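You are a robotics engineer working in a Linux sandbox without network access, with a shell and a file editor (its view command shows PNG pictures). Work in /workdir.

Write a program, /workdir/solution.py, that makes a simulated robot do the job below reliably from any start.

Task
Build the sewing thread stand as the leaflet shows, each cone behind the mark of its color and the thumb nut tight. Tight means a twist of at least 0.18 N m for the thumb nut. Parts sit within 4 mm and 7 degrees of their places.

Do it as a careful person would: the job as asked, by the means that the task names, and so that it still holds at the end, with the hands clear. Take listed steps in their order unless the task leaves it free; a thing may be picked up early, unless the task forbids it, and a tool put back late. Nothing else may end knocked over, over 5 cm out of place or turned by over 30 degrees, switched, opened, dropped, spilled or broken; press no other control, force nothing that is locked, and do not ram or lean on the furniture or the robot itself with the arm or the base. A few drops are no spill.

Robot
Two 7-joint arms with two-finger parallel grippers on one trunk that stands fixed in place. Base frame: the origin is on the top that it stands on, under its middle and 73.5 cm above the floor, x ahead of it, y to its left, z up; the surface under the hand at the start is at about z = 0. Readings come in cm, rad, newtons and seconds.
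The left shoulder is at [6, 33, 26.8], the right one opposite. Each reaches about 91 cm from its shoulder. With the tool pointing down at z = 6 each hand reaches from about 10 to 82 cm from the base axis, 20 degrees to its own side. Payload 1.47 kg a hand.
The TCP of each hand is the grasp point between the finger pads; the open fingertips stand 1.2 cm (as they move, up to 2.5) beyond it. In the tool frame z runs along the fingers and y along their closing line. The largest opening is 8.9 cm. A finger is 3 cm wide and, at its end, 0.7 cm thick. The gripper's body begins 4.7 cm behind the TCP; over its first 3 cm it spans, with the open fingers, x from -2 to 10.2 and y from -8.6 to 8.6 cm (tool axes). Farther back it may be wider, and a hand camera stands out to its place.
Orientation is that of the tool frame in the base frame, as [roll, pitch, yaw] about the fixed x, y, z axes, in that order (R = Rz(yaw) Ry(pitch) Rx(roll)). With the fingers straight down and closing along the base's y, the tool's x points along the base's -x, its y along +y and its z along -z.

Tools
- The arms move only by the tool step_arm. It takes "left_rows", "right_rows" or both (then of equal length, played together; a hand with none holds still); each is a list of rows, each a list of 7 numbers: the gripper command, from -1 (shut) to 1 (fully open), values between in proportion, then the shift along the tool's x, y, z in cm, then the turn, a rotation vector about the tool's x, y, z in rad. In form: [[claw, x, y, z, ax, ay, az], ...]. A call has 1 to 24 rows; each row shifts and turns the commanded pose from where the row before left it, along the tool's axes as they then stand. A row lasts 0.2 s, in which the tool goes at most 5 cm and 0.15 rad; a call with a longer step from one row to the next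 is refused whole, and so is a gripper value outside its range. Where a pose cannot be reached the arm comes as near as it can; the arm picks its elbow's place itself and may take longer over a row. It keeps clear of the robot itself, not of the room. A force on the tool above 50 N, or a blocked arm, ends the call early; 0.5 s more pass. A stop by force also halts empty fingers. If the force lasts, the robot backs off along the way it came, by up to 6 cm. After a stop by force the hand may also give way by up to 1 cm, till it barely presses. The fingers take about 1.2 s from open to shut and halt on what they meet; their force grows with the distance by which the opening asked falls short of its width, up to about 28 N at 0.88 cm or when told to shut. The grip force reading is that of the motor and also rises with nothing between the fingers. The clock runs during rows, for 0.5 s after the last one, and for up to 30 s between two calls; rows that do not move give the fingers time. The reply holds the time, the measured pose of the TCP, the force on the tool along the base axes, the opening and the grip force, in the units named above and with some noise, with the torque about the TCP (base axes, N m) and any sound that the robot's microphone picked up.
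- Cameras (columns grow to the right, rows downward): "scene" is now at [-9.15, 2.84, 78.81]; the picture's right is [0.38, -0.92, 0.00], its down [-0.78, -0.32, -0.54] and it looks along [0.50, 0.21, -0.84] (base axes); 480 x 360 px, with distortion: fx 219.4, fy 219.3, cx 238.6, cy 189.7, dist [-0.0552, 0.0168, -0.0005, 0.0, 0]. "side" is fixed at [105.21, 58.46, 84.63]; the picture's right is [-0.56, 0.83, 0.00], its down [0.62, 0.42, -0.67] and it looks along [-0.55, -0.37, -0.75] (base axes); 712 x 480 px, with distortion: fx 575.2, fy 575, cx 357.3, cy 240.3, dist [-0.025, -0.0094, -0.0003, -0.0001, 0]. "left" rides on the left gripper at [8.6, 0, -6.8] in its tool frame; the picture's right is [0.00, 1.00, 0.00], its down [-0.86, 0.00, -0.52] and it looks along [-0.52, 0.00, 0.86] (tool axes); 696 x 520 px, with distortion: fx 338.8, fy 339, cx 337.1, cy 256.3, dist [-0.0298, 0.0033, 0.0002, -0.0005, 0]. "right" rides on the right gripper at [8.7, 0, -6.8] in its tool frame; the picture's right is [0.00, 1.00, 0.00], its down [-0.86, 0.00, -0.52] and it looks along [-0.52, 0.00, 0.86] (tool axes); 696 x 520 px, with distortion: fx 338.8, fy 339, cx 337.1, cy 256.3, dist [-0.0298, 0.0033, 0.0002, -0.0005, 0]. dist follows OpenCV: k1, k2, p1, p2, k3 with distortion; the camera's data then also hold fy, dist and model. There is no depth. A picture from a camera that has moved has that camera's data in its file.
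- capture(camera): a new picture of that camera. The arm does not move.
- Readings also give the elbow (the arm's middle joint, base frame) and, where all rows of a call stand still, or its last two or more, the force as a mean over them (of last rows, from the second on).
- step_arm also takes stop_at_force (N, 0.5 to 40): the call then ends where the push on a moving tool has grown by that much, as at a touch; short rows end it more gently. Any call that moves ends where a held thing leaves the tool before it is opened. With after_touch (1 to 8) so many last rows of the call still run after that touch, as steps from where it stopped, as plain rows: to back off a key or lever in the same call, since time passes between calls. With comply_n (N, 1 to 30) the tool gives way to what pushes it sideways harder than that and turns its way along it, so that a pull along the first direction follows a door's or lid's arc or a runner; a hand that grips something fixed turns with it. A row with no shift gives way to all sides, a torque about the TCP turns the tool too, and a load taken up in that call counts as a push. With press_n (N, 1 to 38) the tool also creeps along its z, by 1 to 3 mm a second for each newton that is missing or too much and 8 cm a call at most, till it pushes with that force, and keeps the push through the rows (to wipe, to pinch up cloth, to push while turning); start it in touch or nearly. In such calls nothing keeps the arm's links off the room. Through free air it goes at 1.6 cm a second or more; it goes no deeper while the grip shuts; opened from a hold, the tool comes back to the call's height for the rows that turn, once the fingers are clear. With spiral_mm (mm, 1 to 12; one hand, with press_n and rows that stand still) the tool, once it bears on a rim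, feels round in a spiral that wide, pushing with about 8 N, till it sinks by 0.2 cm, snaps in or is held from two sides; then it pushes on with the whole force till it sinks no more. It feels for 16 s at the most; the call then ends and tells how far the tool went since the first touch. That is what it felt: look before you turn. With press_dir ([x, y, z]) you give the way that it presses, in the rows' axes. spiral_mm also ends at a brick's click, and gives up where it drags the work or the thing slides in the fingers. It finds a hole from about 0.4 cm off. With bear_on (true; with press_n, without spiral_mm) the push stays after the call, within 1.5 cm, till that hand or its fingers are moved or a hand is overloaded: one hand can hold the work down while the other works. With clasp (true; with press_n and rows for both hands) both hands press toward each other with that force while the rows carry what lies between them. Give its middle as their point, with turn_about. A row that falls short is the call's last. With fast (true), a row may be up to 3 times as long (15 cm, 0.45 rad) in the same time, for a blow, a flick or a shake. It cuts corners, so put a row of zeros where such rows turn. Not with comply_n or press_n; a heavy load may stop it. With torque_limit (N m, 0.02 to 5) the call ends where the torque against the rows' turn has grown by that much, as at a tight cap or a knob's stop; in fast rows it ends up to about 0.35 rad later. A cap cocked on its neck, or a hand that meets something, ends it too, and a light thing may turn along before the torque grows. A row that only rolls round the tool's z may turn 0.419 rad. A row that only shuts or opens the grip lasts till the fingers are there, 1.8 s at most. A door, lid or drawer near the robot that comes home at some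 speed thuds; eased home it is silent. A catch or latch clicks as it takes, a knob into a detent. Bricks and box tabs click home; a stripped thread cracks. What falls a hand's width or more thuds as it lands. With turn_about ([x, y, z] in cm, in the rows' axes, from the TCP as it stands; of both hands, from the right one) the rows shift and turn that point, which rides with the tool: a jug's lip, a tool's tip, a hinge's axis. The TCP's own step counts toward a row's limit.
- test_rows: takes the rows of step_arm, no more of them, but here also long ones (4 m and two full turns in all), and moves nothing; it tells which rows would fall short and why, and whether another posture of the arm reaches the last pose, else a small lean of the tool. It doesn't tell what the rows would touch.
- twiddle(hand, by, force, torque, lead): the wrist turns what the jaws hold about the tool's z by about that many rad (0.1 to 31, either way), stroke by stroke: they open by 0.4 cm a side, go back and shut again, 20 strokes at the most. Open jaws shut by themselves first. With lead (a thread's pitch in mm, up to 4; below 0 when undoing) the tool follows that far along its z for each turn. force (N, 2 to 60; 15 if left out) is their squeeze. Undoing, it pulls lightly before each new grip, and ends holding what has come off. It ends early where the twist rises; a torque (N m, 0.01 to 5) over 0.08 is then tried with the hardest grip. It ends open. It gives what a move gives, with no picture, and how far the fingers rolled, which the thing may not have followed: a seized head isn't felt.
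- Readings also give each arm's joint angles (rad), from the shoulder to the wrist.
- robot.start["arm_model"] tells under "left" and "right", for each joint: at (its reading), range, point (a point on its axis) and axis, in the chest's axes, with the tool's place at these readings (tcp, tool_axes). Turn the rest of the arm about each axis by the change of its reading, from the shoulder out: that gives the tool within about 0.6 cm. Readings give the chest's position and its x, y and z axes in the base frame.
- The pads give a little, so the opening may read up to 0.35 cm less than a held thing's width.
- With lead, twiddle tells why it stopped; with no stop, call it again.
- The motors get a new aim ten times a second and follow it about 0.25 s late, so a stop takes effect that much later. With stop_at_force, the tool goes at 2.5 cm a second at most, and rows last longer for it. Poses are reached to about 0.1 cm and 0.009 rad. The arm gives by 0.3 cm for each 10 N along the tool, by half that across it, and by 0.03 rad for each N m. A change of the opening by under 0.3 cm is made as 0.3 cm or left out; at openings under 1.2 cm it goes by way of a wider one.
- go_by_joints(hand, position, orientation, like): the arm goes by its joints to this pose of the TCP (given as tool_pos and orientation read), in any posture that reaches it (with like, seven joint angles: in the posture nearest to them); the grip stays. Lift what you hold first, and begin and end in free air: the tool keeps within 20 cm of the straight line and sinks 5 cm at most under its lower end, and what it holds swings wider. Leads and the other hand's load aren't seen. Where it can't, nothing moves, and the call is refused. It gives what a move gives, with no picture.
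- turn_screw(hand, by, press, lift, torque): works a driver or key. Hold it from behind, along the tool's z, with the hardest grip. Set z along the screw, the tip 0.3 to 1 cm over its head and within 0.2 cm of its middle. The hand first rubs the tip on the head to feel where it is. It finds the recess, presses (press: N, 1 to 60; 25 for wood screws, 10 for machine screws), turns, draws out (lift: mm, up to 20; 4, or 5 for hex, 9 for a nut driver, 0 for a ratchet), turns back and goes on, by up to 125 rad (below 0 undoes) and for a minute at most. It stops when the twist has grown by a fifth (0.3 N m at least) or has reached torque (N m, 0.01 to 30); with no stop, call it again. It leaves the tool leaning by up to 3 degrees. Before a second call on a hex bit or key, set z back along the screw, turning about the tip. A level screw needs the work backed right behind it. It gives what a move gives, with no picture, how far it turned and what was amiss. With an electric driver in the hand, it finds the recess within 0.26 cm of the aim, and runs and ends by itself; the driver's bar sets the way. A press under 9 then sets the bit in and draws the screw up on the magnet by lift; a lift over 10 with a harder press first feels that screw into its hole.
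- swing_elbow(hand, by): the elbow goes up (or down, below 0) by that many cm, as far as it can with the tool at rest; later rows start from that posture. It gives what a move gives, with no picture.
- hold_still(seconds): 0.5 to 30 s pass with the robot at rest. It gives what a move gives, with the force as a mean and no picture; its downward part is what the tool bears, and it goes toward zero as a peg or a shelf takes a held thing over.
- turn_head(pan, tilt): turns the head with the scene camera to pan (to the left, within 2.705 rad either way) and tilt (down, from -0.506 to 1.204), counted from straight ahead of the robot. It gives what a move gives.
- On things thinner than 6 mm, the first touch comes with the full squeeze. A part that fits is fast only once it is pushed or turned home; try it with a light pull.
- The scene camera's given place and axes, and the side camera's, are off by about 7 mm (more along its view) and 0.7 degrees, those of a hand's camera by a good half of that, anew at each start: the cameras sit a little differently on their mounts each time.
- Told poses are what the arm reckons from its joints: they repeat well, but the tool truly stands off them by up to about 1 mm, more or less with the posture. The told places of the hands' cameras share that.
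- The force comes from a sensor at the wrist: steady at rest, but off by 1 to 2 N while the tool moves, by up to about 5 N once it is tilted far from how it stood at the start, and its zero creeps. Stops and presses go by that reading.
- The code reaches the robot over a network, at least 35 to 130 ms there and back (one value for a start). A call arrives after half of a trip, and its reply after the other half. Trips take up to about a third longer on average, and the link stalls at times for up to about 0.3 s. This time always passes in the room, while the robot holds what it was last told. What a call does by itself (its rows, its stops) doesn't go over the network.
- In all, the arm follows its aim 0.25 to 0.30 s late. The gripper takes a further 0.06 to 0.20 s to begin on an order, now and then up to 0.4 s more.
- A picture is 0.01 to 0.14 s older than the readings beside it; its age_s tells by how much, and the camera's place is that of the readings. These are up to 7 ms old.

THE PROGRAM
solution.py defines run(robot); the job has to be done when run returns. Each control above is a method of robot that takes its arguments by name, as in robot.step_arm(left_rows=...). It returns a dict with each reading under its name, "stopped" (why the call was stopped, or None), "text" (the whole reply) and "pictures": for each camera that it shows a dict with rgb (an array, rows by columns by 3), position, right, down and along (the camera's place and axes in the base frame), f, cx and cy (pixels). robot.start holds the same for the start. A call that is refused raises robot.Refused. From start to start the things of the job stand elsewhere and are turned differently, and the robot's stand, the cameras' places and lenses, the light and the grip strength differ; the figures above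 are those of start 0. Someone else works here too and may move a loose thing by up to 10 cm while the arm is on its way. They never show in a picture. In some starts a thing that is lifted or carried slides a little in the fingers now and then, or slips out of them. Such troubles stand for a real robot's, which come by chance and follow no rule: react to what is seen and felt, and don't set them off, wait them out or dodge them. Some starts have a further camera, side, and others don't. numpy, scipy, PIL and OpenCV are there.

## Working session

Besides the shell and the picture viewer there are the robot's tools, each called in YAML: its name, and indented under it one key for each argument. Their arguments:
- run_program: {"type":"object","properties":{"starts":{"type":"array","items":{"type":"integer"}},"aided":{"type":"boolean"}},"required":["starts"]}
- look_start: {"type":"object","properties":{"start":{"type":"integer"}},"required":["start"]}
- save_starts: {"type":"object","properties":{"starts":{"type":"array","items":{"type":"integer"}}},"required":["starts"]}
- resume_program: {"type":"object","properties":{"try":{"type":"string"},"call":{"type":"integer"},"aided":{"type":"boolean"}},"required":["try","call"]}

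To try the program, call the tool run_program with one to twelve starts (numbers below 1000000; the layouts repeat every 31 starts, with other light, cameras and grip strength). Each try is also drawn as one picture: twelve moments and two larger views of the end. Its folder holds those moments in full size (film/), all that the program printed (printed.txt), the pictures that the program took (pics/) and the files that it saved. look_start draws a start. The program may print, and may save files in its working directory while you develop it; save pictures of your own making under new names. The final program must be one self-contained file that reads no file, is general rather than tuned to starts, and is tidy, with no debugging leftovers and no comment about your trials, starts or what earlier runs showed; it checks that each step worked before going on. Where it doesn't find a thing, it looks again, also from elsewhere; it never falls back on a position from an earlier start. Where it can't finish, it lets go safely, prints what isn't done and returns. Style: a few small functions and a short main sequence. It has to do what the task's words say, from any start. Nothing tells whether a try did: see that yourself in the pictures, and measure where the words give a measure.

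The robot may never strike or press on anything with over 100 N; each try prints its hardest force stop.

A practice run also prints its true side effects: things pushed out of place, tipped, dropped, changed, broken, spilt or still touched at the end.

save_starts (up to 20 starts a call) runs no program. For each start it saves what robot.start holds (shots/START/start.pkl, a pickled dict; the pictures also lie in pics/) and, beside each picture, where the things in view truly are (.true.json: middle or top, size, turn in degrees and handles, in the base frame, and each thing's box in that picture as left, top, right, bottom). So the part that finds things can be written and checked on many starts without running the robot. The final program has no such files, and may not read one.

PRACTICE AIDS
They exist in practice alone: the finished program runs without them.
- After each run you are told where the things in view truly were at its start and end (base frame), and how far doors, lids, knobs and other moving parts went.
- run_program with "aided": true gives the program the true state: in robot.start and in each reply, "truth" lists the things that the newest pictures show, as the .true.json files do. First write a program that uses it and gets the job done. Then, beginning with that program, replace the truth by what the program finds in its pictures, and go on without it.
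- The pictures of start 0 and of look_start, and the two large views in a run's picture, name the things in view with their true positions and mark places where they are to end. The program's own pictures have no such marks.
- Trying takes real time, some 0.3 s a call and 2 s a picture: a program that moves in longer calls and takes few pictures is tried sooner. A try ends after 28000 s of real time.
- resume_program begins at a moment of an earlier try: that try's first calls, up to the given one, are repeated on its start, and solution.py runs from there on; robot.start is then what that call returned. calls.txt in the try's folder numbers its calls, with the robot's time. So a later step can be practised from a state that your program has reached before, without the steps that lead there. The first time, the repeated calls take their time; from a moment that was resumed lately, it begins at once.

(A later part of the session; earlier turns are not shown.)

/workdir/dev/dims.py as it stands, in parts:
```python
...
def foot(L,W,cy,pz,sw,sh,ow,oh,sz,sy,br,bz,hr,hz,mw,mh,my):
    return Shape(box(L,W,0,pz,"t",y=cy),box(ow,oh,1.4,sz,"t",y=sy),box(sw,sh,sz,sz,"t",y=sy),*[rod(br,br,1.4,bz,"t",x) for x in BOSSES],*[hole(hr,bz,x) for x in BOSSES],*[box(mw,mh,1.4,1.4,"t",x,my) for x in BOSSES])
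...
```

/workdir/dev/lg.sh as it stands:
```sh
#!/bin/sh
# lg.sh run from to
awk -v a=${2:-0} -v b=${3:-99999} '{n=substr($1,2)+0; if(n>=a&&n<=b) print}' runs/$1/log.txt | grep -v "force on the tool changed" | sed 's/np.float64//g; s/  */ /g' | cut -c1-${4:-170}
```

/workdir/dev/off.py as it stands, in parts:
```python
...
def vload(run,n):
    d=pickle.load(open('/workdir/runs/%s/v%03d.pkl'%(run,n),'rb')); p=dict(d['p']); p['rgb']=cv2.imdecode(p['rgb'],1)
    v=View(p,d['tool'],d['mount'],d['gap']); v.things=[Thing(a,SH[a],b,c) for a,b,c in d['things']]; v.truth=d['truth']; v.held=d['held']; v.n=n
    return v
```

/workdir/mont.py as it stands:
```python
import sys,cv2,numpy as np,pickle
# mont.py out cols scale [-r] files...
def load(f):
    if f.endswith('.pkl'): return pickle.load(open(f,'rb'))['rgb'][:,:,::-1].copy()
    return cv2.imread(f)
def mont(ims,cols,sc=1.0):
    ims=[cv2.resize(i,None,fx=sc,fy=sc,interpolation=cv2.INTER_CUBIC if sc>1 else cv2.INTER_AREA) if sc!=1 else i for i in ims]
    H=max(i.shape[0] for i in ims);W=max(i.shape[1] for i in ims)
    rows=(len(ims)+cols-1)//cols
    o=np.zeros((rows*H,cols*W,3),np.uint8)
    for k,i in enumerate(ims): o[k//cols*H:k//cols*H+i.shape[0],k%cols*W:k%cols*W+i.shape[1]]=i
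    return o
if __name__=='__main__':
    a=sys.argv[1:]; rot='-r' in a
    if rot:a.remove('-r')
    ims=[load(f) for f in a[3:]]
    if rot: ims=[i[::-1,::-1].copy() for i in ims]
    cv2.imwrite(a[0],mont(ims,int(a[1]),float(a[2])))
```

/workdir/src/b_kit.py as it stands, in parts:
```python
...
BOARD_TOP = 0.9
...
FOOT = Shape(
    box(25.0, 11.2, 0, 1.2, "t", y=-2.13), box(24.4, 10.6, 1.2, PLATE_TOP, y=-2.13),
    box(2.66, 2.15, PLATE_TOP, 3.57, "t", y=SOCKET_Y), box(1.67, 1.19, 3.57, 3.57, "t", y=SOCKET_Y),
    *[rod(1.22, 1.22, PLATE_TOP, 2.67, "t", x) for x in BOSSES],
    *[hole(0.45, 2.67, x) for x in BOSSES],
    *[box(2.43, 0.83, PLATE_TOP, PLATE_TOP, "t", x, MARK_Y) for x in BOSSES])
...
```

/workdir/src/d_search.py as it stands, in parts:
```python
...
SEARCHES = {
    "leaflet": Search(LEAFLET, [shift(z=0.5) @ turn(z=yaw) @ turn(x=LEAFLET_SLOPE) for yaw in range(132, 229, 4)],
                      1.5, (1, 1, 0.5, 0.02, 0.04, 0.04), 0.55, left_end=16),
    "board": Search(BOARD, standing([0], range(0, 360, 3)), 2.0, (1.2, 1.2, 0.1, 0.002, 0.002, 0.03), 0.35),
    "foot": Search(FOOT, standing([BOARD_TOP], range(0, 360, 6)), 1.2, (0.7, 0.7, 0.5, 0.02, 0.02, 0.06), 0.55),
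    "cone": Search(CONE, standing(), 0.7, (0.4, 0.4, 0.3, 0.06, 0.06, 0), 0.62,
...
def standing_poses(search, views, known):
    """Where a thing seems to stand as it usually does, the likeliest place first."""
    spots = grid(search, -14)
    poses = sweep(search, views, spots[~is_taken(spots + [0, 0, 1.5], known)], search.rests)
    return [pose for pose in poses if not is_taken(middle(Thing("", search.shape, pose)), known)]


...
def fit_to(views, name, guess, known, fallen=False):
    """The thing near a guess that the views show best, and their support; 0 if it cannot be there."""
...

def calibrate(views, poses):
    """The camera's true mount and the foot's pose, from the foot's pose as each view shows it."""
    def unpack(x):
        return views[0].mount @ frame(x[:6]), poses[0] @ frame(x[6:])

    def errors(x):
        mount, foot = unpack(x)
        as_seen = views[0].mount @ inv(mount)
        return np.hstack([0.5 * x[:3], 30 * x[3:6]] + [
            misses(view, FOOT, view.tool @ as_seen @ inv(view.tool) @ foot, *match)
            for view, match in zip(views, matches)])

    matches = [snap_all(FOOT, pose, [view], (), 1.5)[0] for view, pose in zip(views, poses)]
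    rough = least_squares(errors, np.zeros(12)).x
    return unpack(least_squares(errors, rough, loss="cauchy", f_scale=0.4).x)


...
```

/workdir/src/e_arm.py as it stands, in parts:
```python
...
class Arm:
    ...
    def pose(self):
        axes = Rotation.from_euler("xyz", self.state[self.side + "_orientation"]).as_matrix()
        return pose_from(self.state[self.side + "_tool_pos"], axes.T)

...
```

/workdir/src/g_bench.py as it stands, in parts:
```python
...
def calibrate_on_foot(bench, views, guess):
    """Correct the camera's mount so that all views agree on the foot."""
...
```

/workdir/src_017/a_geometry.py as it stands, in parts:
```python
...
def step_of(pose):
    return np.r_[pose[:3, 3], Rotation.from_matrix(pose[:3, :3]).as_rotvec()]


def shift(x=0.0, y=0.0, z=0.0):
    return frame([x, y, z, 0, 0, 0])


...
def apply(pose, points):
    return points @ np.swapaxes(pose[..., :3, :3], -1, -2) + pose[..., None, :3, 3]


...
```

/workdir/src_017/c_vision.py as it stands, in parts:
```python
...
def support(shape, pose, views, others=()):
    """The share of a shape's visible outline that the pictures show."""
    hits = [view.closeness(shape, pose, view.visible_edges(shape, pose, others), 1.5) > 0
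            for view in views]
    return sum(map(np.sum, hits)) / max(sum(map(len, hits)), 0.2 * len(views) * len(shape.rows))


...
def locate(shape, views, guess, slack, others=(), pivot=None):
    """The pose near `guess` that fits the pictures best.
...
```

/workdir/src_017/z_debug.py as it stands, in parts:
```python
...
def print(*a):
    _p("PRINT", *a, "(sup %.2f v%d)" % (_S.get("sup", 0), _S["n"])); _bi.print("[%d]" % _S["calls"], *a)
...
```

run_program:
  starts: [70,72,73,77,78,90,99,100,101,104]
  aided: true

```text
start 70: the program ran to its end; ended at 946 s after 444 calls; force stops 0; side effects: none; picture: runs/019_start70/film.png
truly, at the start (base frame, cm): thread stand foot middle [48.9, 11.6, 2.7], turned -3.0 degrees; mast middle [67.5, 7.6, 8.7], turned 180.0 degrees; spindle middle [34.6, 18.3, 4.9], turned 180.0 degrees; cone holder middle [83.5, 31.8, 1.6], turned -72.0 degrees; red mini cone middle [25.0, 7.9, 4.5], turned 180.0 degrees; spindle middle [30.1, 18.3, 4.9], turned 180.0 degrees; cone holder middle [59.9, 24.5, 2.5], turned -155.0 degrees; yellow mini cone middle [74.5, 7.6, 4.5], turned 180.0 degrees; spindle middle [25.6, 18.4, 4.9], turned 180.0 degrees; cone holder middle [29.1, 30.5, 1.6], turned -100.0 degrees; blue mini cone middle [32.7, 7.8, 4.5], turned 180.0 degrees; guide arm middle [75.1, 22.6, 2.5], turned 180.0 degrees; thumb nut middle [17.5, 19.5, 1.7], turned -11.0 degrees; thread stand leaflet middle [49.0, -10.3, 13.3], turned 175.0 degrees; thread stand parts board middle [50.5, 15.2, 1.6], turned 180.0 degrees
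truly, at the end (base frame, cm): thread stand foot middle [48.9, 11.6, 2.7], turned -3.0 degrees; mast middle [49.2, 15.4, 10.1], turned 177.0 degrees; spindle middle [48.8, 9.4, 6.3], turned 11.0 degrees; cone holder middle [57.3, 8.9, 5.3], turned 179.0 degrees; red mini cone middle [40.3, 9.7, 7.8], turned -169.0 degrees; spindle middle [57.3, 9.0, 6.3], turned 25.0 degrees; cone holder middle [48.9, 9.4, 5.3], turned -38.0 degrees; yellow mini cone middle [48.9, 9.3, 7.8], turned -93.0 degrees; spindle middle [40.3, 9.9, 6.3], turned 25.0 degrees; cone holder middle [40.3, 9.8, 5.3], turned 72.0 degrees; blue mini cone middle [57.3, 8.9, 7.8], turned -154.0 degrees; guide arm middle [49.2, 15.4, 16.2], turned 177.0 degrees; thumb nut middle [49.2, 15.4, 17.4], turned -73.0 degrees; thread stand leaflet middle [49.0, -10.3, 13.3], turned 175.0 degrees; thread stand parts board middle [50.5, 15.2, 1.6], turned 180.0 degrees
[444] The thread stand is built and its thumb nut is tight.

start 72: the program ran to its end; ended at 1104 s after 501 calls; force stops 0; side effects: none; picture: runs/019_start72/film.png
truly, at the start (base frame, cm): thread stand foot middle [50.0, 10.5, 2.7], turned -180.0 degrees; mast middle [67.0, 8.5, 8.7], turned -180.0 degrees; spindle middle [34.0, 19.0, 4.9], turned -180.0 degrees; cone holder middle [64.7, 33.8, 1.6], turned -149.0 degrees; red mini cone middle [24.5, 8.5, 4.5], turned -180.0 degrees; spindle middle [29.5, 19.0, 4.9], turned -180.0 degrees; cone holder middle [84.4, 16.8, 2.5], turned -148.0 degrees; yellow mini cone middle [82.2, 8.3, 4.5], turned 39.0 degrees; spindle middle [25.0, 19.0, 4.9], turned -180.0 degrees; cone holder middle [39.7, 27.2, 2.5], turned -124.0 degrees; blue mini cone middle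 [32.7, 6.6, 4.5], turned -79.0 degrees; guide arm middle [74.5, 23.5, 2.5], turned -180.0 degrees; thumb nut middle [18.0, 22.0, 1.7], turned -180.0 degrees; thread stand leaflet middle [53.0, -9.7, 13.3], turned -178.0 degrees; thread stand parts board middle [50.0, 16.0, 1.6], turned -180.0 degrees
truly, at the end (base frame, cm): thread stand foot middle [50.0, 10.5, 2.7], turned 180.0 degrees; mast middle [50.0, 6.7, 10.1], turned 179.0 degrees; spindle middle [50.0, 12.7, 6.3], turned -165.0 degrees; cone holder middle [41.5, 12.7, 5.3], turned -29.0 degrees; red mini cone middle [58.6, 12.7, 7.8], turned 16.0 degrees; spindle middle [41.5, 12.7, 6.3], turned -150.0 degrees; cone holder middle [58.6, 12.7, 5.3], turned 88.0 degrees; yellow mini cone middle [50.1, 12.8, 7.8], turned -66.0 degrees; spindle middle [58.5, 12.7, 6.3], turned -137.0 degrees; cone holder middle [50.0, 12.8, 5.3], turned -167.0 degrees; blue mini cone middle [41.6, 12.7, 7.8], turned -79.0 degrees; guide arm middle [49.9, 6.7, 16.2], turned 178.0 degrees; thumb nut middle [50.0, 6.7, 17.4], turned 84.0 degrees; thread stand leaflet middle [53.0, -9.7, 13.3], turned -178.0 degrees; thread stand parts board middle [50.0, 16.0, 1.6], turned 180.0 degrees
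[224] Setback: the holder is not where it was.
[379] Setback: the guide slipped out.
[501] The thread stand is built and its thumb nut is tight.

start 73: the program ran to its end; ended at 1034 s after 440 calls; force stops 0; side effects: none; picture: runs/019_start73/film.png
truly, at the start (base frame, cm): thread stand foot middle [50.6, 20.5, 2.6], turned 109.0 degrees; mast middle [68.0, 7.5, 8.7], turned 179.0 degrees; spindle middle [35.2, 18.7, 4.9], turned 179.0 degrees; cone holder middle [85.1, 7.5, 2.5], turned -39.0 degrees; red mini cone middle [25.5, 8.4, 4.5], turned 179.0 degrees; spindle middle [30.7, 18.8, 4.9], turned 179.0 degrees; cone holder middle [70.0, 32.6, 1.6], turned 160.0 degrees; yellow mini cone middle [76.0, 5.5, 4.5], turned -167.0 degrees; spindle middle [26.2, 18.9, 4.9], turned 179.0 degrees; cone holder middle [28.6, 28.4, 2.3], turned -153.0 degrees; blue mini cone middle [35.0, 7.4, 4.5], turned 92.0 degrees; guide arm middle [75.8, 22.3, 2.5], turned 179.0 degrees; thumb nut middle [19.2, 22.0, 1.7], turned 179.0 degrees; thread stand leaflet middle [47.2, -11.4, 13.3], turned 175.0 degrees; thread stand parts board middle [51.1, 15.4, 1.6], turned 179.0 degrees
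truly, at the end (base frame, cm): thread stand foot middle [50.6, 20.6, 2.6], turned 109.0 degrees; mast middle [47.0, 19.4, 10.0], turned 107.0 degrees; spindle middle [52.6, 21.4, 6.2], turned -29.0 degrees; cone holder middle [55.5, 13.2, 5.3], turned 39.0 degrees; red mini cone middle [55.5, 13.3, 7.7], turned 32.0 degrees; spindle middle [49.8, 29.4, 6.1], turned -116.0 degrees; cone holder middle [52.6, 21.3, 5.2], turned 133.0 degrees; yellow mini cone middle [52.6, 21.3, 7.6], turned -59.0 degrees; spindle middle [55.4, 13.3, 6.3], turned 32.0 degrees; cone holder middle [49.9, 29.3, 5.1], turned -27.0 degrees; blue mini cone middle [49.9, 29.3, 7.5], turned -49.0 degrees; guide arm middle [47.0, 19.5, 16.1], turned 105.0 degrees; thumb nut middle [47.0, 19.5, 17.3], turned -140.0 degrees; thread stand parts board middle [51.1, 15.4, 1.6], turned 179.0 degrees; thread stand leaflet middle [47.2, -11.4, 13.3], turned 175.0 degrees
[233] Setback: the holder could not be taken as it lay, so room was made.
[440] The thread stand is built and its thumb nut is tight.

start 77: the program ran to its end; ended at 905 s after 385 calls; force stops 0; side effects: none; picture: runs/019_start77/film.png
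truly, at the start (base frame, cm): thread stand foot middle [52.7, 19.1, 2.6], turned 84.0 degrees; mast middle [71.9, 8.0, 8.7], turned -180.0 degrees; spindle middle [38.9, 18.3, 4.9], turned -180.0 degrees; cone holder middle [66.9, 33.0, 1.6], turned 29.0 degrees; red mini cone middle [29.4, 7.8, 4.5], turned -180.0 degrees; spindle middle [34.4, 18.3, 4.9], turned -180.0 degrees; cone holder middle [69.2, 16.1, 2.5], turned -33.0 degrees; yellow mini cone middle [78.9, 8.0, 4.5], turned -180.0 degrees; spindle middle [29.9, 18.3, 4.9], turned -180.0 degrees; cone holder middle [35.1, 26.7, 2.5], turned -103.0 degrees; blue mini cone middle [37.1, 7.8, 4.5], turned -180.0 degrees; guide arm middle [79.4, 23.0, 2.5], turned -180.0 degrees; thumb nut middle [22.9, 21.3, 1.7], turned -180.0 degrees; thread stand leaflet middle [52.5, -7.8, 13.3], turned 180.0 degrees; thread stand parts board middle [54.9, 15.4, 1.6], turned -180.0 degrees
truly, at the end (base frame, cm): thread stand foot middle [52.7, 19.1, 2.6], turned 84.0 degrees; mast middle [48.9, 19.6, 9.9], turned 84.0 degrees; spindle middle [54.9, 18.9, 6.2], turned -51.0 degrees; cone holder middle [55.8, 27.4, 5.1], turned 24.0 degrees; red mini cone middle [54.0, 10.4, 7.7], turned 24.0 degrees; spindle middle [55.7, 27.5, 6.1], turned 10.0 degrees; cone holder middle [54.8, 18.9, 5.2], turned -69.0 degrees; yellow mini cone middle [54.9, 18.9, 7.6], turned 54.0 degrees; spindle middle [54.0, 10.5, 6.3], turned 157.0 degrees; cone holder middle [54.0, 10.4, 5.3], turned 71.0 degrees; blue mini cone middle [55.8, 27.4, 7.5], turned 40.0 degrees; guide arm middle [48.9, 19.6, 16.1], turned 82.0 degrees; thumb nut middle [48.9, 19.7, 17.3], turned 154.0 degrees; thread stand leaflet middle [52.5, -7.8,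 13.3], turned 180.0 degrees; thread stand parts board middle [54.9, 15.4, 1.6], turned -180.0 degrees
[385] The thread stand is built and its thumb nut is tight.

start 78: the program ran to its end; ended at 921 s after 400 calls; force stops 0; side effects: none; picture: runs/019_start78/film.png
truly, at the start (base frame, cm): thread stand foot middle [50.0, 10.5, 2.7], turned -180.0 degrees; mast middle [67.0, 8.5, 8.7], turned -180.0 degrees; spindle middle [34.0, 19.0, 4.9], turned -180.0 degrees; cone holder middle [58.1, 33.2, 1.6], turned 25.0 degrees; red mini cone middle [24.5, 8.5, 4.5], turned -180.0 degrees; spindle middle [29.5, 19.0, 4.9], turned -180.0 degrees; cone holder middle [79.8, -2.9, 1.6], turned 95.0 degrees; yellow mini cone middle [84.7, 8.7, 4.5], turned -84.0 degrees; spindle middle [25.0, 19.0, 4.9], turned -180.0 degrees; cone holder middle [18.0, 32.3, 1.6], turned -115.0 degrees; blue mini cone middle [31.4, 9.7, 4.5], turned 37.0 degrees; guide arm middle [74.5, 23.5, 2.5], turned -180.0 degrees; thumb nut middle [19.6, 18.9, 1.7], turned -72.0 degrees; thread stand leaflet middle [48.2, -11.6, 13.3], turned 175.0 degrees; thread stand parts board middle [50.0, 16.0, 1.6], turned -180.0 degrees
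truly, at the end (base frame, cm): thread stand foot middle [50.0, 10.5, 2.7], turned 180.0 degrees; mast middle [50.0, 6.7, 10.1], turned 178.0 degrees; spindle middle [50.0, 12.7, 6.3], turned -165.0 degrees; cone holder middle [50.1, 12.7, 5.3], turned -34.0 degrees; red mini cone middle [58.6, 12.6, 7.8], turned 15.0 degrees; spindle middle [41.5, 12.7, 6.3], turned -152.0 degrees; cone holder middle [58.6, 12.7, 5.3], turned 45.0 degrees; yellow mini cone middle [50.1, 12.7, 7.8], turned -175.0 degrees; spindle middle [58.5, 12.7, 6.3], turned -135.0 degrees; cone holder middle [41.6, 12.7, 5.3], turned 65.0 degrees; blue mini cone middle [41.6, 12.7, 7.8], turned 22.0 degrees; guide arm middle [50.0, 6.7, 16.2], turned 177.0 degrees; thumb nut middle [50.0, 6.7, 17.4], turned 11.0 degrees; thread stand leaflet middle [48.2, -11.6, 13.3], turned 175.0 degrees; thread stand parts board middle [50.0, 16.0, 1.6], turned 180.0 degrees
[400] The thread stand is built and its thumb nut is tight.

start 90: the program ran to its end; ended at 1093 s after 487 calls; force stops 0; side effects: none; picture: runs/019_start90/film.png
truly, at the start (base frame, cm): thread stand foot middle [50.1, 23.0, 2.7], turned 44.0 degrees; mast middle [66.9, 8.2, 8.7], turned 178.0 degrees; spindle middle [34.2, 19.7, 4.9], turned 178.0 degrees; cone holder middle [85.9, 7.1, 2.5], turned -76.0 degrees; red mini cone middle [24.4, 9.5, 4.5], turned 178.0 degrees; spindle middle [29.7, 19.8, 4.9], turned 178.0 degrees; cone holder middle [43.6, 5.6, 2.5], turned 94.0 degrees; yellow mini cone middle [78.7, 7.5, 4.5], turned -19.0 degrees; spindle middle [25.2, 19.9, 4.9], turned 178.0 degrees; cone holder middle [8.6, 12.8, 1.6], turned -55.0 degrees; blue mini cone middle [32.1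, 9.2, 4.5], turned 178.0 degrees; guide arm middle [74.9, 23.0, 2.5], turned 178.0 degrees; thumb nut middle [18.4, 14.7, 1.7], turned -164.0 degrees; thread stand leaflet middle [47.1, -11.5, 13.3], turned -178.0 degrees; thread stand parts board middle [50.1, 16.2, 1.6], turned 178.0 degrees
truly, at the end (base frame, cm): thread stand foot middle [50.1, 23.0, 2.7], turned 44.0 degrees; mast middle [47.4, 25.8, 10.0], turned -136.0 degrees; spindle middle [51.6, 21.5, 6.3], turned -168.0 degrees; cone holder middle [57.6, 27.4, 5.3], turned -152.0 degrees; red mini cone middle [45.6, 15.6, 7.8], turned 42.0 degrees; spindle middle [57.7, 27.4, 6.3], turned -122.0 degrees; cone holder middle [51.6, 21.5, 5.3], turned 138.0 degrees; yellow mini cone middle [51.6, 21.5, 7.8], turned 133.0 degrees; spindle middle [45.6, 15.6, 6.3], turned 147.0 degrees; cone holder middle [45.6, 15.6, 5.3], turned -162.0 degrees; blue mini cone middle [57.7, 27.5, 7.8], turned 28.0 degrees; guide arm middle [47.4, 25.8, 16.2], turned -139.0 degrees; thumb nut middle [47.4, 25.8, 17.4], turned -145.0 degrees; thread stand parts board middle [50.1, 16.2, 1.6], turned 178.0 degrees; thread stand leaflet middle [47.1, -11.5, 13.3], turned -178.0 degrees
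[199] Setback: the holder could not be taken as it lay, so room was made.
[288] Setback: the cone is not where it was.
[487] The thread stand is built and its thumb nut is tight.

start 99: the program ran to its end; ended at 960 s after 405 calls; force stops 0; side effects: none; picture: runs/019_start99/film.png
truly, at the start (base frame, cm): thread stand foot middle [48.9, 20.9, 2.6], turned 76.0 degrees; mast middle [67.0, 8.5, 8.7], turned -180.0 degrees; spindle middle [34.0, 19.0, 4.9], turned -180.0 degrees; cone holder middle [87.3, 14.9, 2.5], turned -60.0 degrees; red mini cone middle [24.5, 8.5, 4.5], turned -180.0 degrees; spindle middle [29.5, 19.0, 4.9], turned -180.0 degrees; cone holder middle [73.0, 32.8, 1.6], turned 111.0 degrees; yellow mini cone middle [76.8, 9.4, 4.5], turned 162.0 degrees; spindle middle [25.0, 19.0, 4.9], turned -180.0 degrees; cone holder middle [22.0, 29.6, 2.1], turned -69.0 degrees; blue mini cone middle [32.2, 8.5, 4.5], turned -180.0 degrees; guide arm middle [74.5, 23.5, 2.5], turned -180.0 degrees; thumb nut middle [18.0, 22.0, 1.7], turned -180.0 degrees; thread stand leaflet middle [51.1, -8.4, 13.3], turned 179.0 degrees; thread stand parts board middle [50.0, 16.0, 1.6], turned -180.0 degrees
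truly, at the end (base frame, cm): thread stand foot middle [48.9, 20.9, 2.6], turned 76.0 degrees; mast middle [45.2, 21.9, 9.9], turned 75.0 degrees; spindle middle [51.1, 20.5, 6.2], turned -43.0 degrees; cone holder middle [49.0, 12.2, 5.3], turned 15.0 degrees; red mini cone middle [49.0, 12.3, 7.7], turned 46.0 degrees; spindle middle [53.1, 28.7, 6.1], turned 0.0 degrees; cone holder middle [51.1, 20.5, 5.2], turned 37.0 degrees; yellow mini cone middle [51.2, 20.5, 7.6], turned 43.0 degrees; spindle middle [49.0, 12.2, 6.3], turned 151.0 degrees; cone holder middle [53.1, 28.7, 5.1], turned 51.0 degrees; blue mini cone middle [53.0, 28.8, 7.5], turned 31.0 degrees; guide arm middle [45.2, 21.9, 16.1], turned -107.0 degrees; thumb nut middle [45.2, 22.0, 17.3], turned 178.0 degrees; thread stand parts board middle [50.0, 16.0, 1.6], turned -180.0 degrees; thread stand leaflet middle [51.1, -8.4, 13.3], turned 179.0 degrees
[405] The thread stand is built and its thumb nut is tight.

start 100: the program ran to its end; ended at 908 s after 411 calls; force stops 0; side effects: none; picture: runs/019_start100/film.png
truly, at the start (base frame, cm): thread stand foot middle [50.0, 10.6, 2.7], turned -180.0 degrees; mast middle [67.0, 8.5, 8.7], turned -180.0 degrees; spindle middle [34.0, 19.0, 4.9], turned -180.0 degrees; cone holder middle [72.1, 31.8, 1.6], turned 144.0 degrees; red mini cone middle [24.5, 8.5, 4.5], turned -180.0 degrees; spindle middle [29.5, 19.0, 4.9], turned -180.0 degrees; cone holder middle [41.4, 24.8, 2.5], turned 61.0 degrees; yellow mini cone middle [74.0, 8.5, 4.5], turned -180.0 degrees; spindle middle [25.0, 19.0, 4.9], turned -180.0 degrees; cone holder middle [35.3, 32.4, 1.6], turned 45.0 degrees; blue mini cone middle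 [32.2, 8.5, 4.5], turned -180.0 degrees; guide arm middle [74.5, 23.5, 2.5], turned -180.0 degrees; thumb nut middle [18.0, 22.0, 1.7], turned -180.0 degrees; thread stand leaflet middle [51.5, -11.1, 13.3], turned -175.0 degrees; thread stand parts board middle [50.0, 16.0, 1.6], turned -180.0 degrees
truly, at the end (base frame, cm): thread stand foot middle [50.0, 10.6, 2.7], turned -180.0 degrees; mast middle [50.0, 6.7, 10.1], turned 179.0 degrees; spindle middle [50.0, 12.7, 6.3], turned -165.0 degrees; cone holder middle [58.5, 12.8, 5.3], turned 100.0 degrees; red mini cone middle [58.5, 12.8, 7.8], turned 15.0 degrees; spindle middle [41.5, 12.7, 6.3], turned -150.0 degrees; cone holder middle [49.9, 12.7, 5.3], turned 14.0 degrees; yellow mini cone middle [49.9, 12.7, 7.8], turned 104.0 degrees; spindle middle [58.5, 12.7, 6.3], turned -136.0 degrees; cone holder middle [41.6, 12.8, 5.3], turned -165.0 degrees; blue mini cone middle [41.5, 12.8, 7.8], turned 165.0 degrees; guide arm middle [50.0, 6.7, 16.2], turned 177.0 degrees; thumb nut middle [50.0, 6.7, 17.4], turned -97.0 degrees; thread stand leaflet middle [51.5, -11.1, 13.3], turned -175.0 degrees; thread stand parts board middle [50.0, 16.0, 1.6], turned -180.0 degrees
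[411] The thread stand is built and its thumb nut is tight.

start 101: the program ran to its end; ended at 1072 s after 479 calls; force stops 0; side effects: none; picture: runs/019_start101/film.png
truly, at the start (base frame, cm): thread stand foot middle [48.9, 11.6, 2.7], turned -3.0 degrees; mast middle [67.5, 7.6, 8.7], turned 180.0 degrees; spindle middle [34.6, 18.3, 4.9], turned 180.0 degrees; cone holder middle [83.5, 31.8, 1.6], turned -72.0 degrees; red mini cone middle [25.0, 7.9, 4.5], turned 180.0 degrees; spindle middle [30.1, 18.3, 4.9], turned 180.0 degrees; cone holder middle [59.9, 24.4, 2.5], turned -155.0 degrees; yellow mini cone middle [74.5, 7.5, 4.5], turned 180.0 degrees; spindle middle [25.6, 18.4, 4.9], turned 180.0 degrees; cone holder middle [29.2, 30.5, 1.6], turned -100.0 degrees; blue mini cone middle [32.7, 7.8, 4.5], turned 180.0 degrees; guide arm middle [75.1, 22.5, 2.5], turned 180.0 degrees; thumb nut middle [17.5, 19.5, 1.7], turned -11.0 degrees; thread stand leaflet middle [49.0, -10.4, 13.3], turned 175.0 degrees; thread stand parts board middle [50.5, 15.2, 1.6], turned 180.0 degrees
truly, at the end (base frame, cm): thread stand foot middle [48.9, 11.6, 2.7], turned -3.0 degrees; mast middle [49.1, 15.4, 10.1], turned 177.0 degrees; spindle middle [48.8, 9.4, 6.3], turned 11.0 degrees; cone holder middle [40.4, 9.9, 5.3], turned -4.0 degrees; red mini cone middle [40.3, 9.9, 7.8], turned 177.0 degrees; spindle middle [57.3, 8.9, 6.3], turned 26.0 degrees; cone holder middle [48.8, 9.3, 5.3], turned -38.0 degrees; yellow mini cone middle [48.8, 9.3, 7.8], turned -92.0 degrees; spindle middle [40.4, 9.9, 6.3], turned 23.0 degrees; cone holder middle [57.3, 9.0, 5.3], turned -104.0 degrees; blue mini cone middle [57.3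, 9.0, 7.8], turned -168.0 degrees; guide arm middle [49.2, 15.4, 16.2], turned 176.0 degrees; thumb nut middle [49.1, 15.4, 17.4], turned 67.0 degrees; thread stand leaflet middle [49.0, -10.4, 13.3], turned 175.0 degrees; thread stand parts board middle [50.5, 15.2, 1.6], turned 180.0 degrees
[244] Setback: no holder was found.
[479] The thread stand is built and its thumb nut is tight.

start 104: the program ran to its end; ended at 1369 s after 588 calls; force stops 0; side effects: none; picture: runs/019_start104/film.png
truly, at the start (base frame, cm): thread stand foot middle [50.6, 20.5, 2.6], turned 109.0 degrees; mast middle [68.0, 7.5, 8.7], turned 179.0 degrees; spindle middle [35.2, 18.7, 4.9], turned 179.0 degrees; cone holder middle [85.1, 7.5, 2.5], turned -39.0 degrees; red mini cone middle [25.5, 8.4, 4.5], turned 179.0 degrees; spindle middle [30.7, 18.8, 4.9], turned 179.0 degrees; cone holder middle [70.0, 32.6, 1.6], turned 160.0 degrees; yellow mini cone middle [76.0, 5.5, 4.5], turned -167.0 degrees; spindle middle [26.2, 18.9, 4.9], turned 179.0 degrees; cone holder middle [28.6, 28.3, 2.3], turned -153.0 degrees; blue mini cone middle [35.0, 7.4, 4.5], turned 92.0 degrees; guide arm middle [75.8, 22.3, 2.5], turned 179.0 degrees; thumb nut middle [19.3, 22.0, 1.7], turned 179.0 degrees; thread stand leaflet middle [47.2, -11.5, 13.3], turned 175.0 degrees; thread stand parts board middle [51.1, 15.3, 1.6], turned 179.0 degrees
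truly, at the end (base frame, cm): thread stand foot middle [50.6, 20.5, 2.6], turned 109.0 degrees; mast middle [47.0, 19.4, 10.0], turned 109.0 degrees; spindle middle [52.6, 21.3, 6.2], turned -29.0 degrees; cone holder middle [55.5, 13.3, 5.3], turned 39.0 degrees; red mini cone middle [55.5, 13.3, 7.7], turned 173.0 degrees; spindle middle [49.8, 29.4, 6.1], turned -119.0 degrees; cone holder middle [52.5, 21.2, 5.2], turned 133.0 degrees; yellow mini cone middle [52.5, 21.2, 7.6], turned -64.0 degrees; spindle middle [55.4, 13.3, 6.3], turned 34.0 degrees; cone holder middle [49.8, 29.4, 5.1], turned -26.0 degrees; blue mini cone middle [49.8, 29.5, 7.5], turned -53.0 degrees; guide arm middle [47.0, 19.5, 16.1], turned 108.0 degrees; thumb nut middle [47.0, 19.5, 17.3], turned 153.0 degrees; thread stand parts board middle [51.1, 15.3, 1.6], turned 179.0 degrees; thread stand leaflet middle [47.2, -11.5, 13.3], turned 175.0 degrees
[228] Setback: the holder could not be taken as it lay, so room was made.
[346] Setback: the cone is not where it was.
[444] Setback: the nut slipped out.
[506] Setback: the nut could not be taken as it lay, so room was made.
[588] The thread stand is built and its thumb nut is tight.
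```

```bash
cd /workdir && dev/lg.sh 019_start70 0 90 260 | grep -E 'find (holder|board)|calib' | cut -c1-200; dev/lg.sh 019_start101 0 90 260 | grep -E 'find (holder|board)|calib'| cut -c1-200;  dev/lg.sh 019_start101 240 290 220 | grep -v -E 'find (leaflet)|centre|slow|place '; grep -h "find holder" runs/019_*/log.txt | sed 's/np.float64//g' | cut -c1-170; cat > /tmp/t.py <<'EOF'
exec(open('/workdir/dev/off.py').read())
for run in sys.argv[1:]:
    name='holder'
    V=[vload(run,n) for n in range(1,10)]; ref=vload(run,10)
    for v in V: v.mount=ref.mount
    known=[t for t in ref.things if t.name not in ('holder','nut','spindle')]
    for g in standing_poses(SEARCHES[name],V,known)[:8]:
        t,q=fit_to(V,name,g,known); sk=apply(t.pose,t.shape.skin); print(step_of(g),'->',step_of(t.pose),'%.2f %.2f'%(q,support(t.shape,t.pose,V,known)),sk[:,2].min().round(2))
EOF
OMP_NUM_THREADS=1 python /tmp/t.py 019_start70 019_start101
```

```text
[30 36s] calib [8.327, -0.406, -6.247, -0.429, -0.421, 1.537] err(mm) [-0.8 -0.9 2.4] tilt 0.3/0 [1. 0.88 0.28 0.88 0.94 0.9 0.95 0.9 1. ]
[30 36s] find board 1 [([50.5, 15.2, 0.1], 0, (0.7))]
[30 36s] find holder 3 [([59.9, 24.4, 1.2], 0, (0.93)), ([29.2, 30.5, 0.4], 0, (0.92)), ([83.5, 31.8, 0.2], 0, (0.9))]
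[59 108s] calib [8.306, -0.428, -5.994, -0.431, -0.422, 1.536] err(mm) [-0.7 -1.3 -0.3] tilt 0.1/0 [0.99 0.88 0.3 0.89 0.95 0.89 0.94 0.87 1. 0.86 0.89 0.91 0.9 0.93 0.92]
[30 39s] calib [8.294, 0.357, -6.551, -0.426, -0.423, 1.521] err(mm) [-0.9 -1.9 -4.3] tilt 0.2/0 [0.99 0.85 0.28 0.87 0.94 0.86 0.86 0.86 0.92]
[30 39s] find board 1 [([50.4, 15.1, -0.4], 0, (0.6))]
[30 39s] find holder 3 [([59.7, 24.4, 0.4], 0, (0.91))]
[54 99s] find holder 2 [([28.9, 30.3, 0.0], 1, (0.64))]
[83 161s] calib [8.572, 0.231, -7.018, -0.429, -0.421, 1.523] err(mm) [-0.6 -1.1 0.9] tilt 0.1/0 [0.99 0.87 0.32 0.42 0.94 0.81 0.85 0.84 0.92 0.96 0.89 0.86 0.88 0.95 0.87 0.86 0.95 0.77 0.82 0.77 0.
[240 477s] lower 0.01 F [-1.7, 0.7, 4.0] gap 2.44
[244 485s] sight v47 holder sup 0.84 moved [ 0.75 -0.39 0.29 0.16 0.44 -0. ] err(mm) [-0.7 0.3 1.1] tilt 0.2/0
[244 485s] PRINT Setback: no holder was found. (sup 0.84 v47)
[273 525s] find board 1 [([50.5, 15.2, 0.0], 0, (0.72))]
[273 525s] foot v48 True sup 0.80 moved [ 0.48 0.8 0.3 0.01 0.07 -0.01] err(mm) [-0.7 -1.1 0.9] tilt 0.1/0
[273 525s] loose v48 c[33, 8, 5] c[25, 8, 5] c[74, 8, 5] g[75, 23, 3] n[17, 19, 2] missing ['holder']
[273 525s] fallen holder v48 [([83.4, 31.8, 1.7], 1, 0.61), ([59.9, 24.9, 2.3], 104, 0.21), ([60.6, 28.2, 2.5], 76, 0.19), ([73.4, 2.7, 3.6], 66, 0.17)]
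[277 561s] fallen holder v57 [([83.4, 31.9, 1.8], 0, 0.72), ([83.4, 31.8, 1.7], 0, 0.72), ([83.5, 31.8, 1.6], 0, 0.72), ([83.5, 31.8, 1.6], 0, 0.72)]
[277 561s] fallen holder v57 [([83.4, 31.8, 1.7], 0, 0.71), ([83.4, 31.8, 1.7], 0, 0.71), ([83.4, 31.8, 1.7], 0, 0.71), ([83.4, 31.8, 1.7], 0, 0.71)]
[277 561s] HUNT holder v48 [([83.4, 31.9, 1.8], 'err(mm) [-0.9 0.5 1.7] tilt 0.2/0')]
[277 561s] TAKE left holder [83.41 31.85 0.17] grip 0 open 4.5 hand 25 tilt 0 lean 25 head -11
[283 572s] sight v58 holder sup 0.90 moved [-0.1 0.36 -0.44 0.17 -0.05 -0. ] err(mm) [-0.7 0.3 1.2] tilt 0.3/0
[286 578s] sight v59 holder sup 0.93 moved [-0.05 -0.61 -0.25 0.03 0.11 0. ] err(mm) [-0.9 0.9 1. ] tilt 0.4/0
[288 582s] taken gap 2.48
[30 38s]   find holder 3 [([41.3, 24.8, 1.0], 0, (0.89)), ([35.2, 32.5, 0.1], 0, (0.89)), ([72.1, 31.8, 0.0], 0, (0.88))]
[30 39s]   find holder 3 [([59.7, 24.4, 0.4], 0, (0.91))]
[54 99s]   find holder 2 [([28.9, 30.3, 0.0], 1, (0.64))]
[30 39s]   find holder 3 [([85.1, 7.5, 0.8], 0, (0.91)), ([70.1, 32.7, 0.0], 0, (0.88)), ([28.6, 27.7, 0.9], 23, (0.83))]
[30 36s]   find holder 3 [([59.9, 24.4, 1.2], 0, (0.93)), ([29.2, 30.5, 0.4], 0, (0.92)), ([83.5, 31.8, 0.2], 0, (0.9))]
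[30 37s]   find holder 3 [([84.4, 16.8, 0.9], 0, (0.94)), ([64.7, 33.7, 0.0], 1, (0.93)), ([39.7, 27.2, 0.8], 0, (0.93))]
[30 38s]   find holder 3 [([85.0, 7.5, 1.0], 0, (0.95)), ([28.6, 27.7, 1.0], 24, (0.89)), ([70.0, 32.6, 0.1], 0, (0.89))]
[30 37s]   find holder 3 [([35.1, 26.7, 1.1], 0, (0.9)), ([69.2, 16.2, 1.2], 0, (0.9)), ([66.9, 33.1, 0.3], 0, (0.89))]
[30 38s]   find holder 3 [([79.7, -2.9, 0.0], 1, (0.93)), ([18.0, 32.4, 0.1], 0, (0.91)), ([58.0, 33.3, 0.1], 0, (0.88))]
[30 36s]   find holder 3 [([86.0, 7.1, 1.0], 0, (0.92)), ([43.7, 5.6, 1.0], 0, (0.92)), ([8.6, 12.8, 0.1], 0, (0.91))]
[30 38s]   find holder 3 [([87.3, 14.9, 0.9], 0, (0.92)), ([21.9, 29.1, 0.6], 15, (0.89)), ([72.9, 32.7, 0.0], 1, (0.88))]
[59.73 24.47  1.21  0.03  0.07 -0.  ] -> [59.85 24.41  1.21  0.    0.01  0.  ] 0.93 0.93 1.19
[29.29 30.5   0.6   0.02 -0.03 -0.  ] -> [29.18 30.55  0.4   0.   -0.01  0.  ] 0.92 0.92 0.39
[83.27 31.24  1.05 -0.02  0.03 -0.  ] -> [83.52 31.75  0.19 -0.    0.   -0.  ] 0.90 0.90 0.19
[28.84  5.97  0.76  0.2   0.35  2.33] -> [29.34  5.89  1.69  0.35  0.21  2.3 ] 0.00 0.17 0.99
[61.3  24.72 -0.42 -0.09 -0.28  0.  ] -> [60.35 24.38  1.68 -0.12 -0.41  0.  ] 0.00 0.35 0.77
[19.34  5.87  0.71  0.36  0.44  2.29] -> [19.79  5.85  1.97  0.51  0.24  2.24] 0.00 0.05 1.0
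[55.76 25.   -0.25 -0.14 -0.14  0.  ] -> [55.74 24.95  1.28 -0.15 -0.15 -0.  ] 0.00 0.14 0.81
[33.91 18.33  0.51  0.23  0.22  1.56] -> [33.66 18.44  1.72  0.29  0.25  1.55] 0.00 0.22 0.98
[59.82 24.32  0.7   0.04  0.03 -0.  ] -> [59.75 24.37  0.44 -0.   -0.    0.  ] 0.90 0.91 0.43
[28.98 30.25 -0.21 -0.01  0.1  -0.  ] -> [28.96 30.35  0.02 -0.01 -0.    0.  ] 0.00 0.60 -0.0
[83.26 31.54 -0.06 -0.01 -0.01 -0.  ] -> [83.32 31.74  0.05 -0.02  0.01 -0.  ] 0.00 0.61 0.0
[29.38  5.85  0.74  0.1   0.36  2.34] -> [29.62  5.79  0.96  0.1   0.25  2.35] 0.00 0.12 0.5
[20.32  5.82  0.68  0.4   0.42  2.28] -> [20.57  5.81  1.5   0.57  0.14  2.22] 0.00 0.05 0.52
[74.94  5.25 -0.02  0.   -0.04 -0.  ] -> [74.7   5.44  0.63 -0.09 -0.04 -0.  ] 0.00 0.06 0.42
[17.8  19.67  0.9   0.15 -0.1   0.  ] -> [17.86 19.61  1.06  0.17 -0.18 -0.01] 0.33 0.37 0.52
[30.9  18.28  0.9   0.34 -0.28 -1.54] -> [31.13 17.8   1.24  0.13 -0.36 -1.58] 0.00 0.15 0.5
```

```bash
cd /workdir && cat > dev/t21.py <<'EOF'
# calibration with a prior on the foot's height
exec(open('/workdir/dev/off.py').read())
import types
src=open('/workdir/src/d_search.py').read(); src=src[src.index('def calibrate('):src.index('HUES =')]
runs=sorted({r.split('_')[1]:r for r in sorted(os.listdir('/workdir/runs')) if r>'017'}.values())[int(sys.argv[1])::2]
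R={}
for run in runs:
    V=[vload(run,n) for n in range(1,16)]; m0=V[0].mount; ref=vload(run,16); F=[t for t in ref.things if t.name=='foot'][0].pose
    c=[x for v in V for x in v.truth if 'foot' in x['name']][0]['centre']; o=''
    for w in (0,3,8):
        exec(src.replace('[0.5 * x[:3], 30 * x[3:6]]','[0.5 * x[:3], 30 * x[3:6], np.full(20, %f * (foot[2, 3] - BOARD_TOP))]'%w))
        for v in V: v.mount=m0
        b=types.SimpleNamespace(arm=types.SimpleNamespace()); g=F@shift(0,0,0)
        try:
            calibrate_on_foot(b,V[:9],locate(FOOT,V[:1],F,(1,1,1,.02,.02,.02))); e1=10*((b.foot.pose@shift(0,-2.07,1.8))[:3,3]-c)
            for v in V: v.mount=b.arm.mount
            calibrate_on_foot(b,V,b.foot.pose); e2=10*((b.foot.pose@shift(0,-2.07,1.8))[:3,3]-c)
        except Setback as e: o+=' '+str(e); continue
        o+=' | %4.1f %4.1f (xy %.1f)'%(e1[2],e2[2],norm(e2[:2])); R.setdefault(w,[]).append([e1[2],e2[2],norm(e2[:2])])
    print(run,o,flush=True)
for w in R: print(w,np.sqrt(np.mean(np.square(R[w]),0)))
EOF
(OMP_NUM_THREADS=1 timeout 570 python dev/t21.py 0 > /tmp/old.txt &  OMP_NUM_THREADS=1 timeout 570 python dev/t21.py 1 > /tmp/new.txt; wait); cat /tmp/old.txt /tmp/new.txt; dev/lg.sh 019_start70 59 444 200 | grep -E 'TAKE|lower'| awk '{printf "%s ", ($3=="TAKE"? "\n"$1" "$5 : $4)}'
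```

```text
017_start40  | -0.9  0.0 (xy 0.9) | -0.4  0.0 (xy 0.9) | -0.2  0.0 (xy 0.9)
017_start43  |  0.3  0.9 (xy 1.1) |  0.1  0.9 (xy 1.1) |  0.0  0.9 (xy 1.1)
017_start45  | -0.3 -0.1 (xy 1.0) | -0.1 -0.1 (xy 1.0) | -0.0 -0.1 (xy 1.0)
018_start49  | -0.1 -0.3 (xy 1.1) | -0.1 -0.3 (xy 1.1) | -0.0 -0.3 (xy 1.1)
018_start52  | -1.0  0.4 (xy 1.1) | -0.5  0.4 (xy 1.1) | -0.1  0.5 (xy 1.1)
018_start56  |  0.2  0.1 (xy 0.6) |  0.1  0.1 (xy 0.6) |  0.0  0.1 (xy 0.6)
018_start60  | -3.4  0.3 (xy 0.5) | -2.9  0.4 (xy 0.5) | -2.9  0.4 (xy 0.5)
018_start67  | -2.4 -0.4 (xy 0.4) | -1.7 -0.3 (xy 0.4) | -0.3 -0.3 (xy 0.4)
019_start101  | -4.3 -2.8 (xy 1.9) | -3.9 -2.3 (xy 1.9) | -3.7 -1.9 (xy 1.9)
019_start70  |  2.3 -0.3 (xy 1.5) |  1.8 -0.2 (xy 1.5) |  1.4 -0.2 (xy 1.5)
019_start73  |  1.3  0.2 (xy 0.3) |  1.2  0.2 (xy 0.3) |  1.1  0.3 (xy 0.3)
019_start78  |  0.5 -0.0 (xy 1.4) |  0.2 -0.0 (xy 1.4) |  0.1 -0.0 (xy 1.4)
019_start99  | -0.9  0.3 (xy 1.0) | -0.0  0.4 (xy 1.0) |  0.7  0.4 (xy 1.0)
0 [1.89 0.86 1.09]
3 [1.56 0.73 1.08]
8 [1.4  0.65 1.08]
017_start41  |  0.2 -0.5 (xy 0.7) |  0.1 -0.4 (xy 0.7) |  0.0 -0.6 (xy 0.7)
017_start44  | -0.4 -0.0 (xy 1.2) | -0.2 -0.0 (xy 1.2) | -0.1 -0.0 (xy 1.2)
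017_start48  |  0.8  0.2 (xy 0.1) |  0.4  0.2 (xy 0.1) |  0.1  0.2 (xy 0.1)
018_start50  |  4.7 -0.3 (xy 1.1) |  3.9 -0.3 (xy 1.1) |  3.8 -0.3 (xy 1.1)
018_start54  |  3.3  0.8 (xy 0.7) |  2.5  0.7 (xy 0.7) |  2.1  0.7 (xy 0.7)
018_start58  | -2.4 -0.2 (xy 1.3) | -1.6 -0.2 (xy 1.3) | -0.3 -0.2 (xy 1.3)
018_start64  | -0.8  0.2 (xy 0.5) | -0.3  0.2 (xy 0.5) | -0.1  0.2 (xy 0.5)
019_start100  |  0.7 -0.2 (xy 0.8) |  0.4 -0.2 (xy 0.8) |  0.1 -0.2 (xy 0.8)
019_start104  | -1.0 -0.3 (xy 0.9) | -0.1 -0.3 (xy 0.9) |  0.8 -0.3 (xy 0.9)
019_start72  | -0.7 -0.4 (xy 1.0) | -0.3 -0.4 (xy 1.0) | -0.1 -0.4 (xy 1.0)
019_start77  |  1.9  0.2 (xy 1.2) |  1.4  0.2 (xy 1.2) |  1.0  0.3 (xy 1.2)
019_start90  |  0.5 -0.0 (xy 0.9) |  0.3 -0.0 (xy 0.9) |  0.0 -0.0 (xy 0.9)
0 [1.98 0.35 0.92]
3 [1.48 0.34 0.92]
8 [1.32 0.34 0.92]

[59 mast -0.35 0.21 
[81 spindle -0.33 0.07 
[108 spindle -0.38 0.15 
[135 spindle -0.34 0.11 
[160 holder -0.38 0.06 
[186 holder -0.31 0.10 
[213 holder -0.37 0.17 
[243 cone -0.36 0.04 
[270 cone -0.36 0.03 
[295 cone -0.31 0.09 
[318 guide -0.32 0.38 0.40 0.42 0.40 0.39 0.41 0.41 0.43 0.42 0.08 
[391 nut 0.04 0.14 
```

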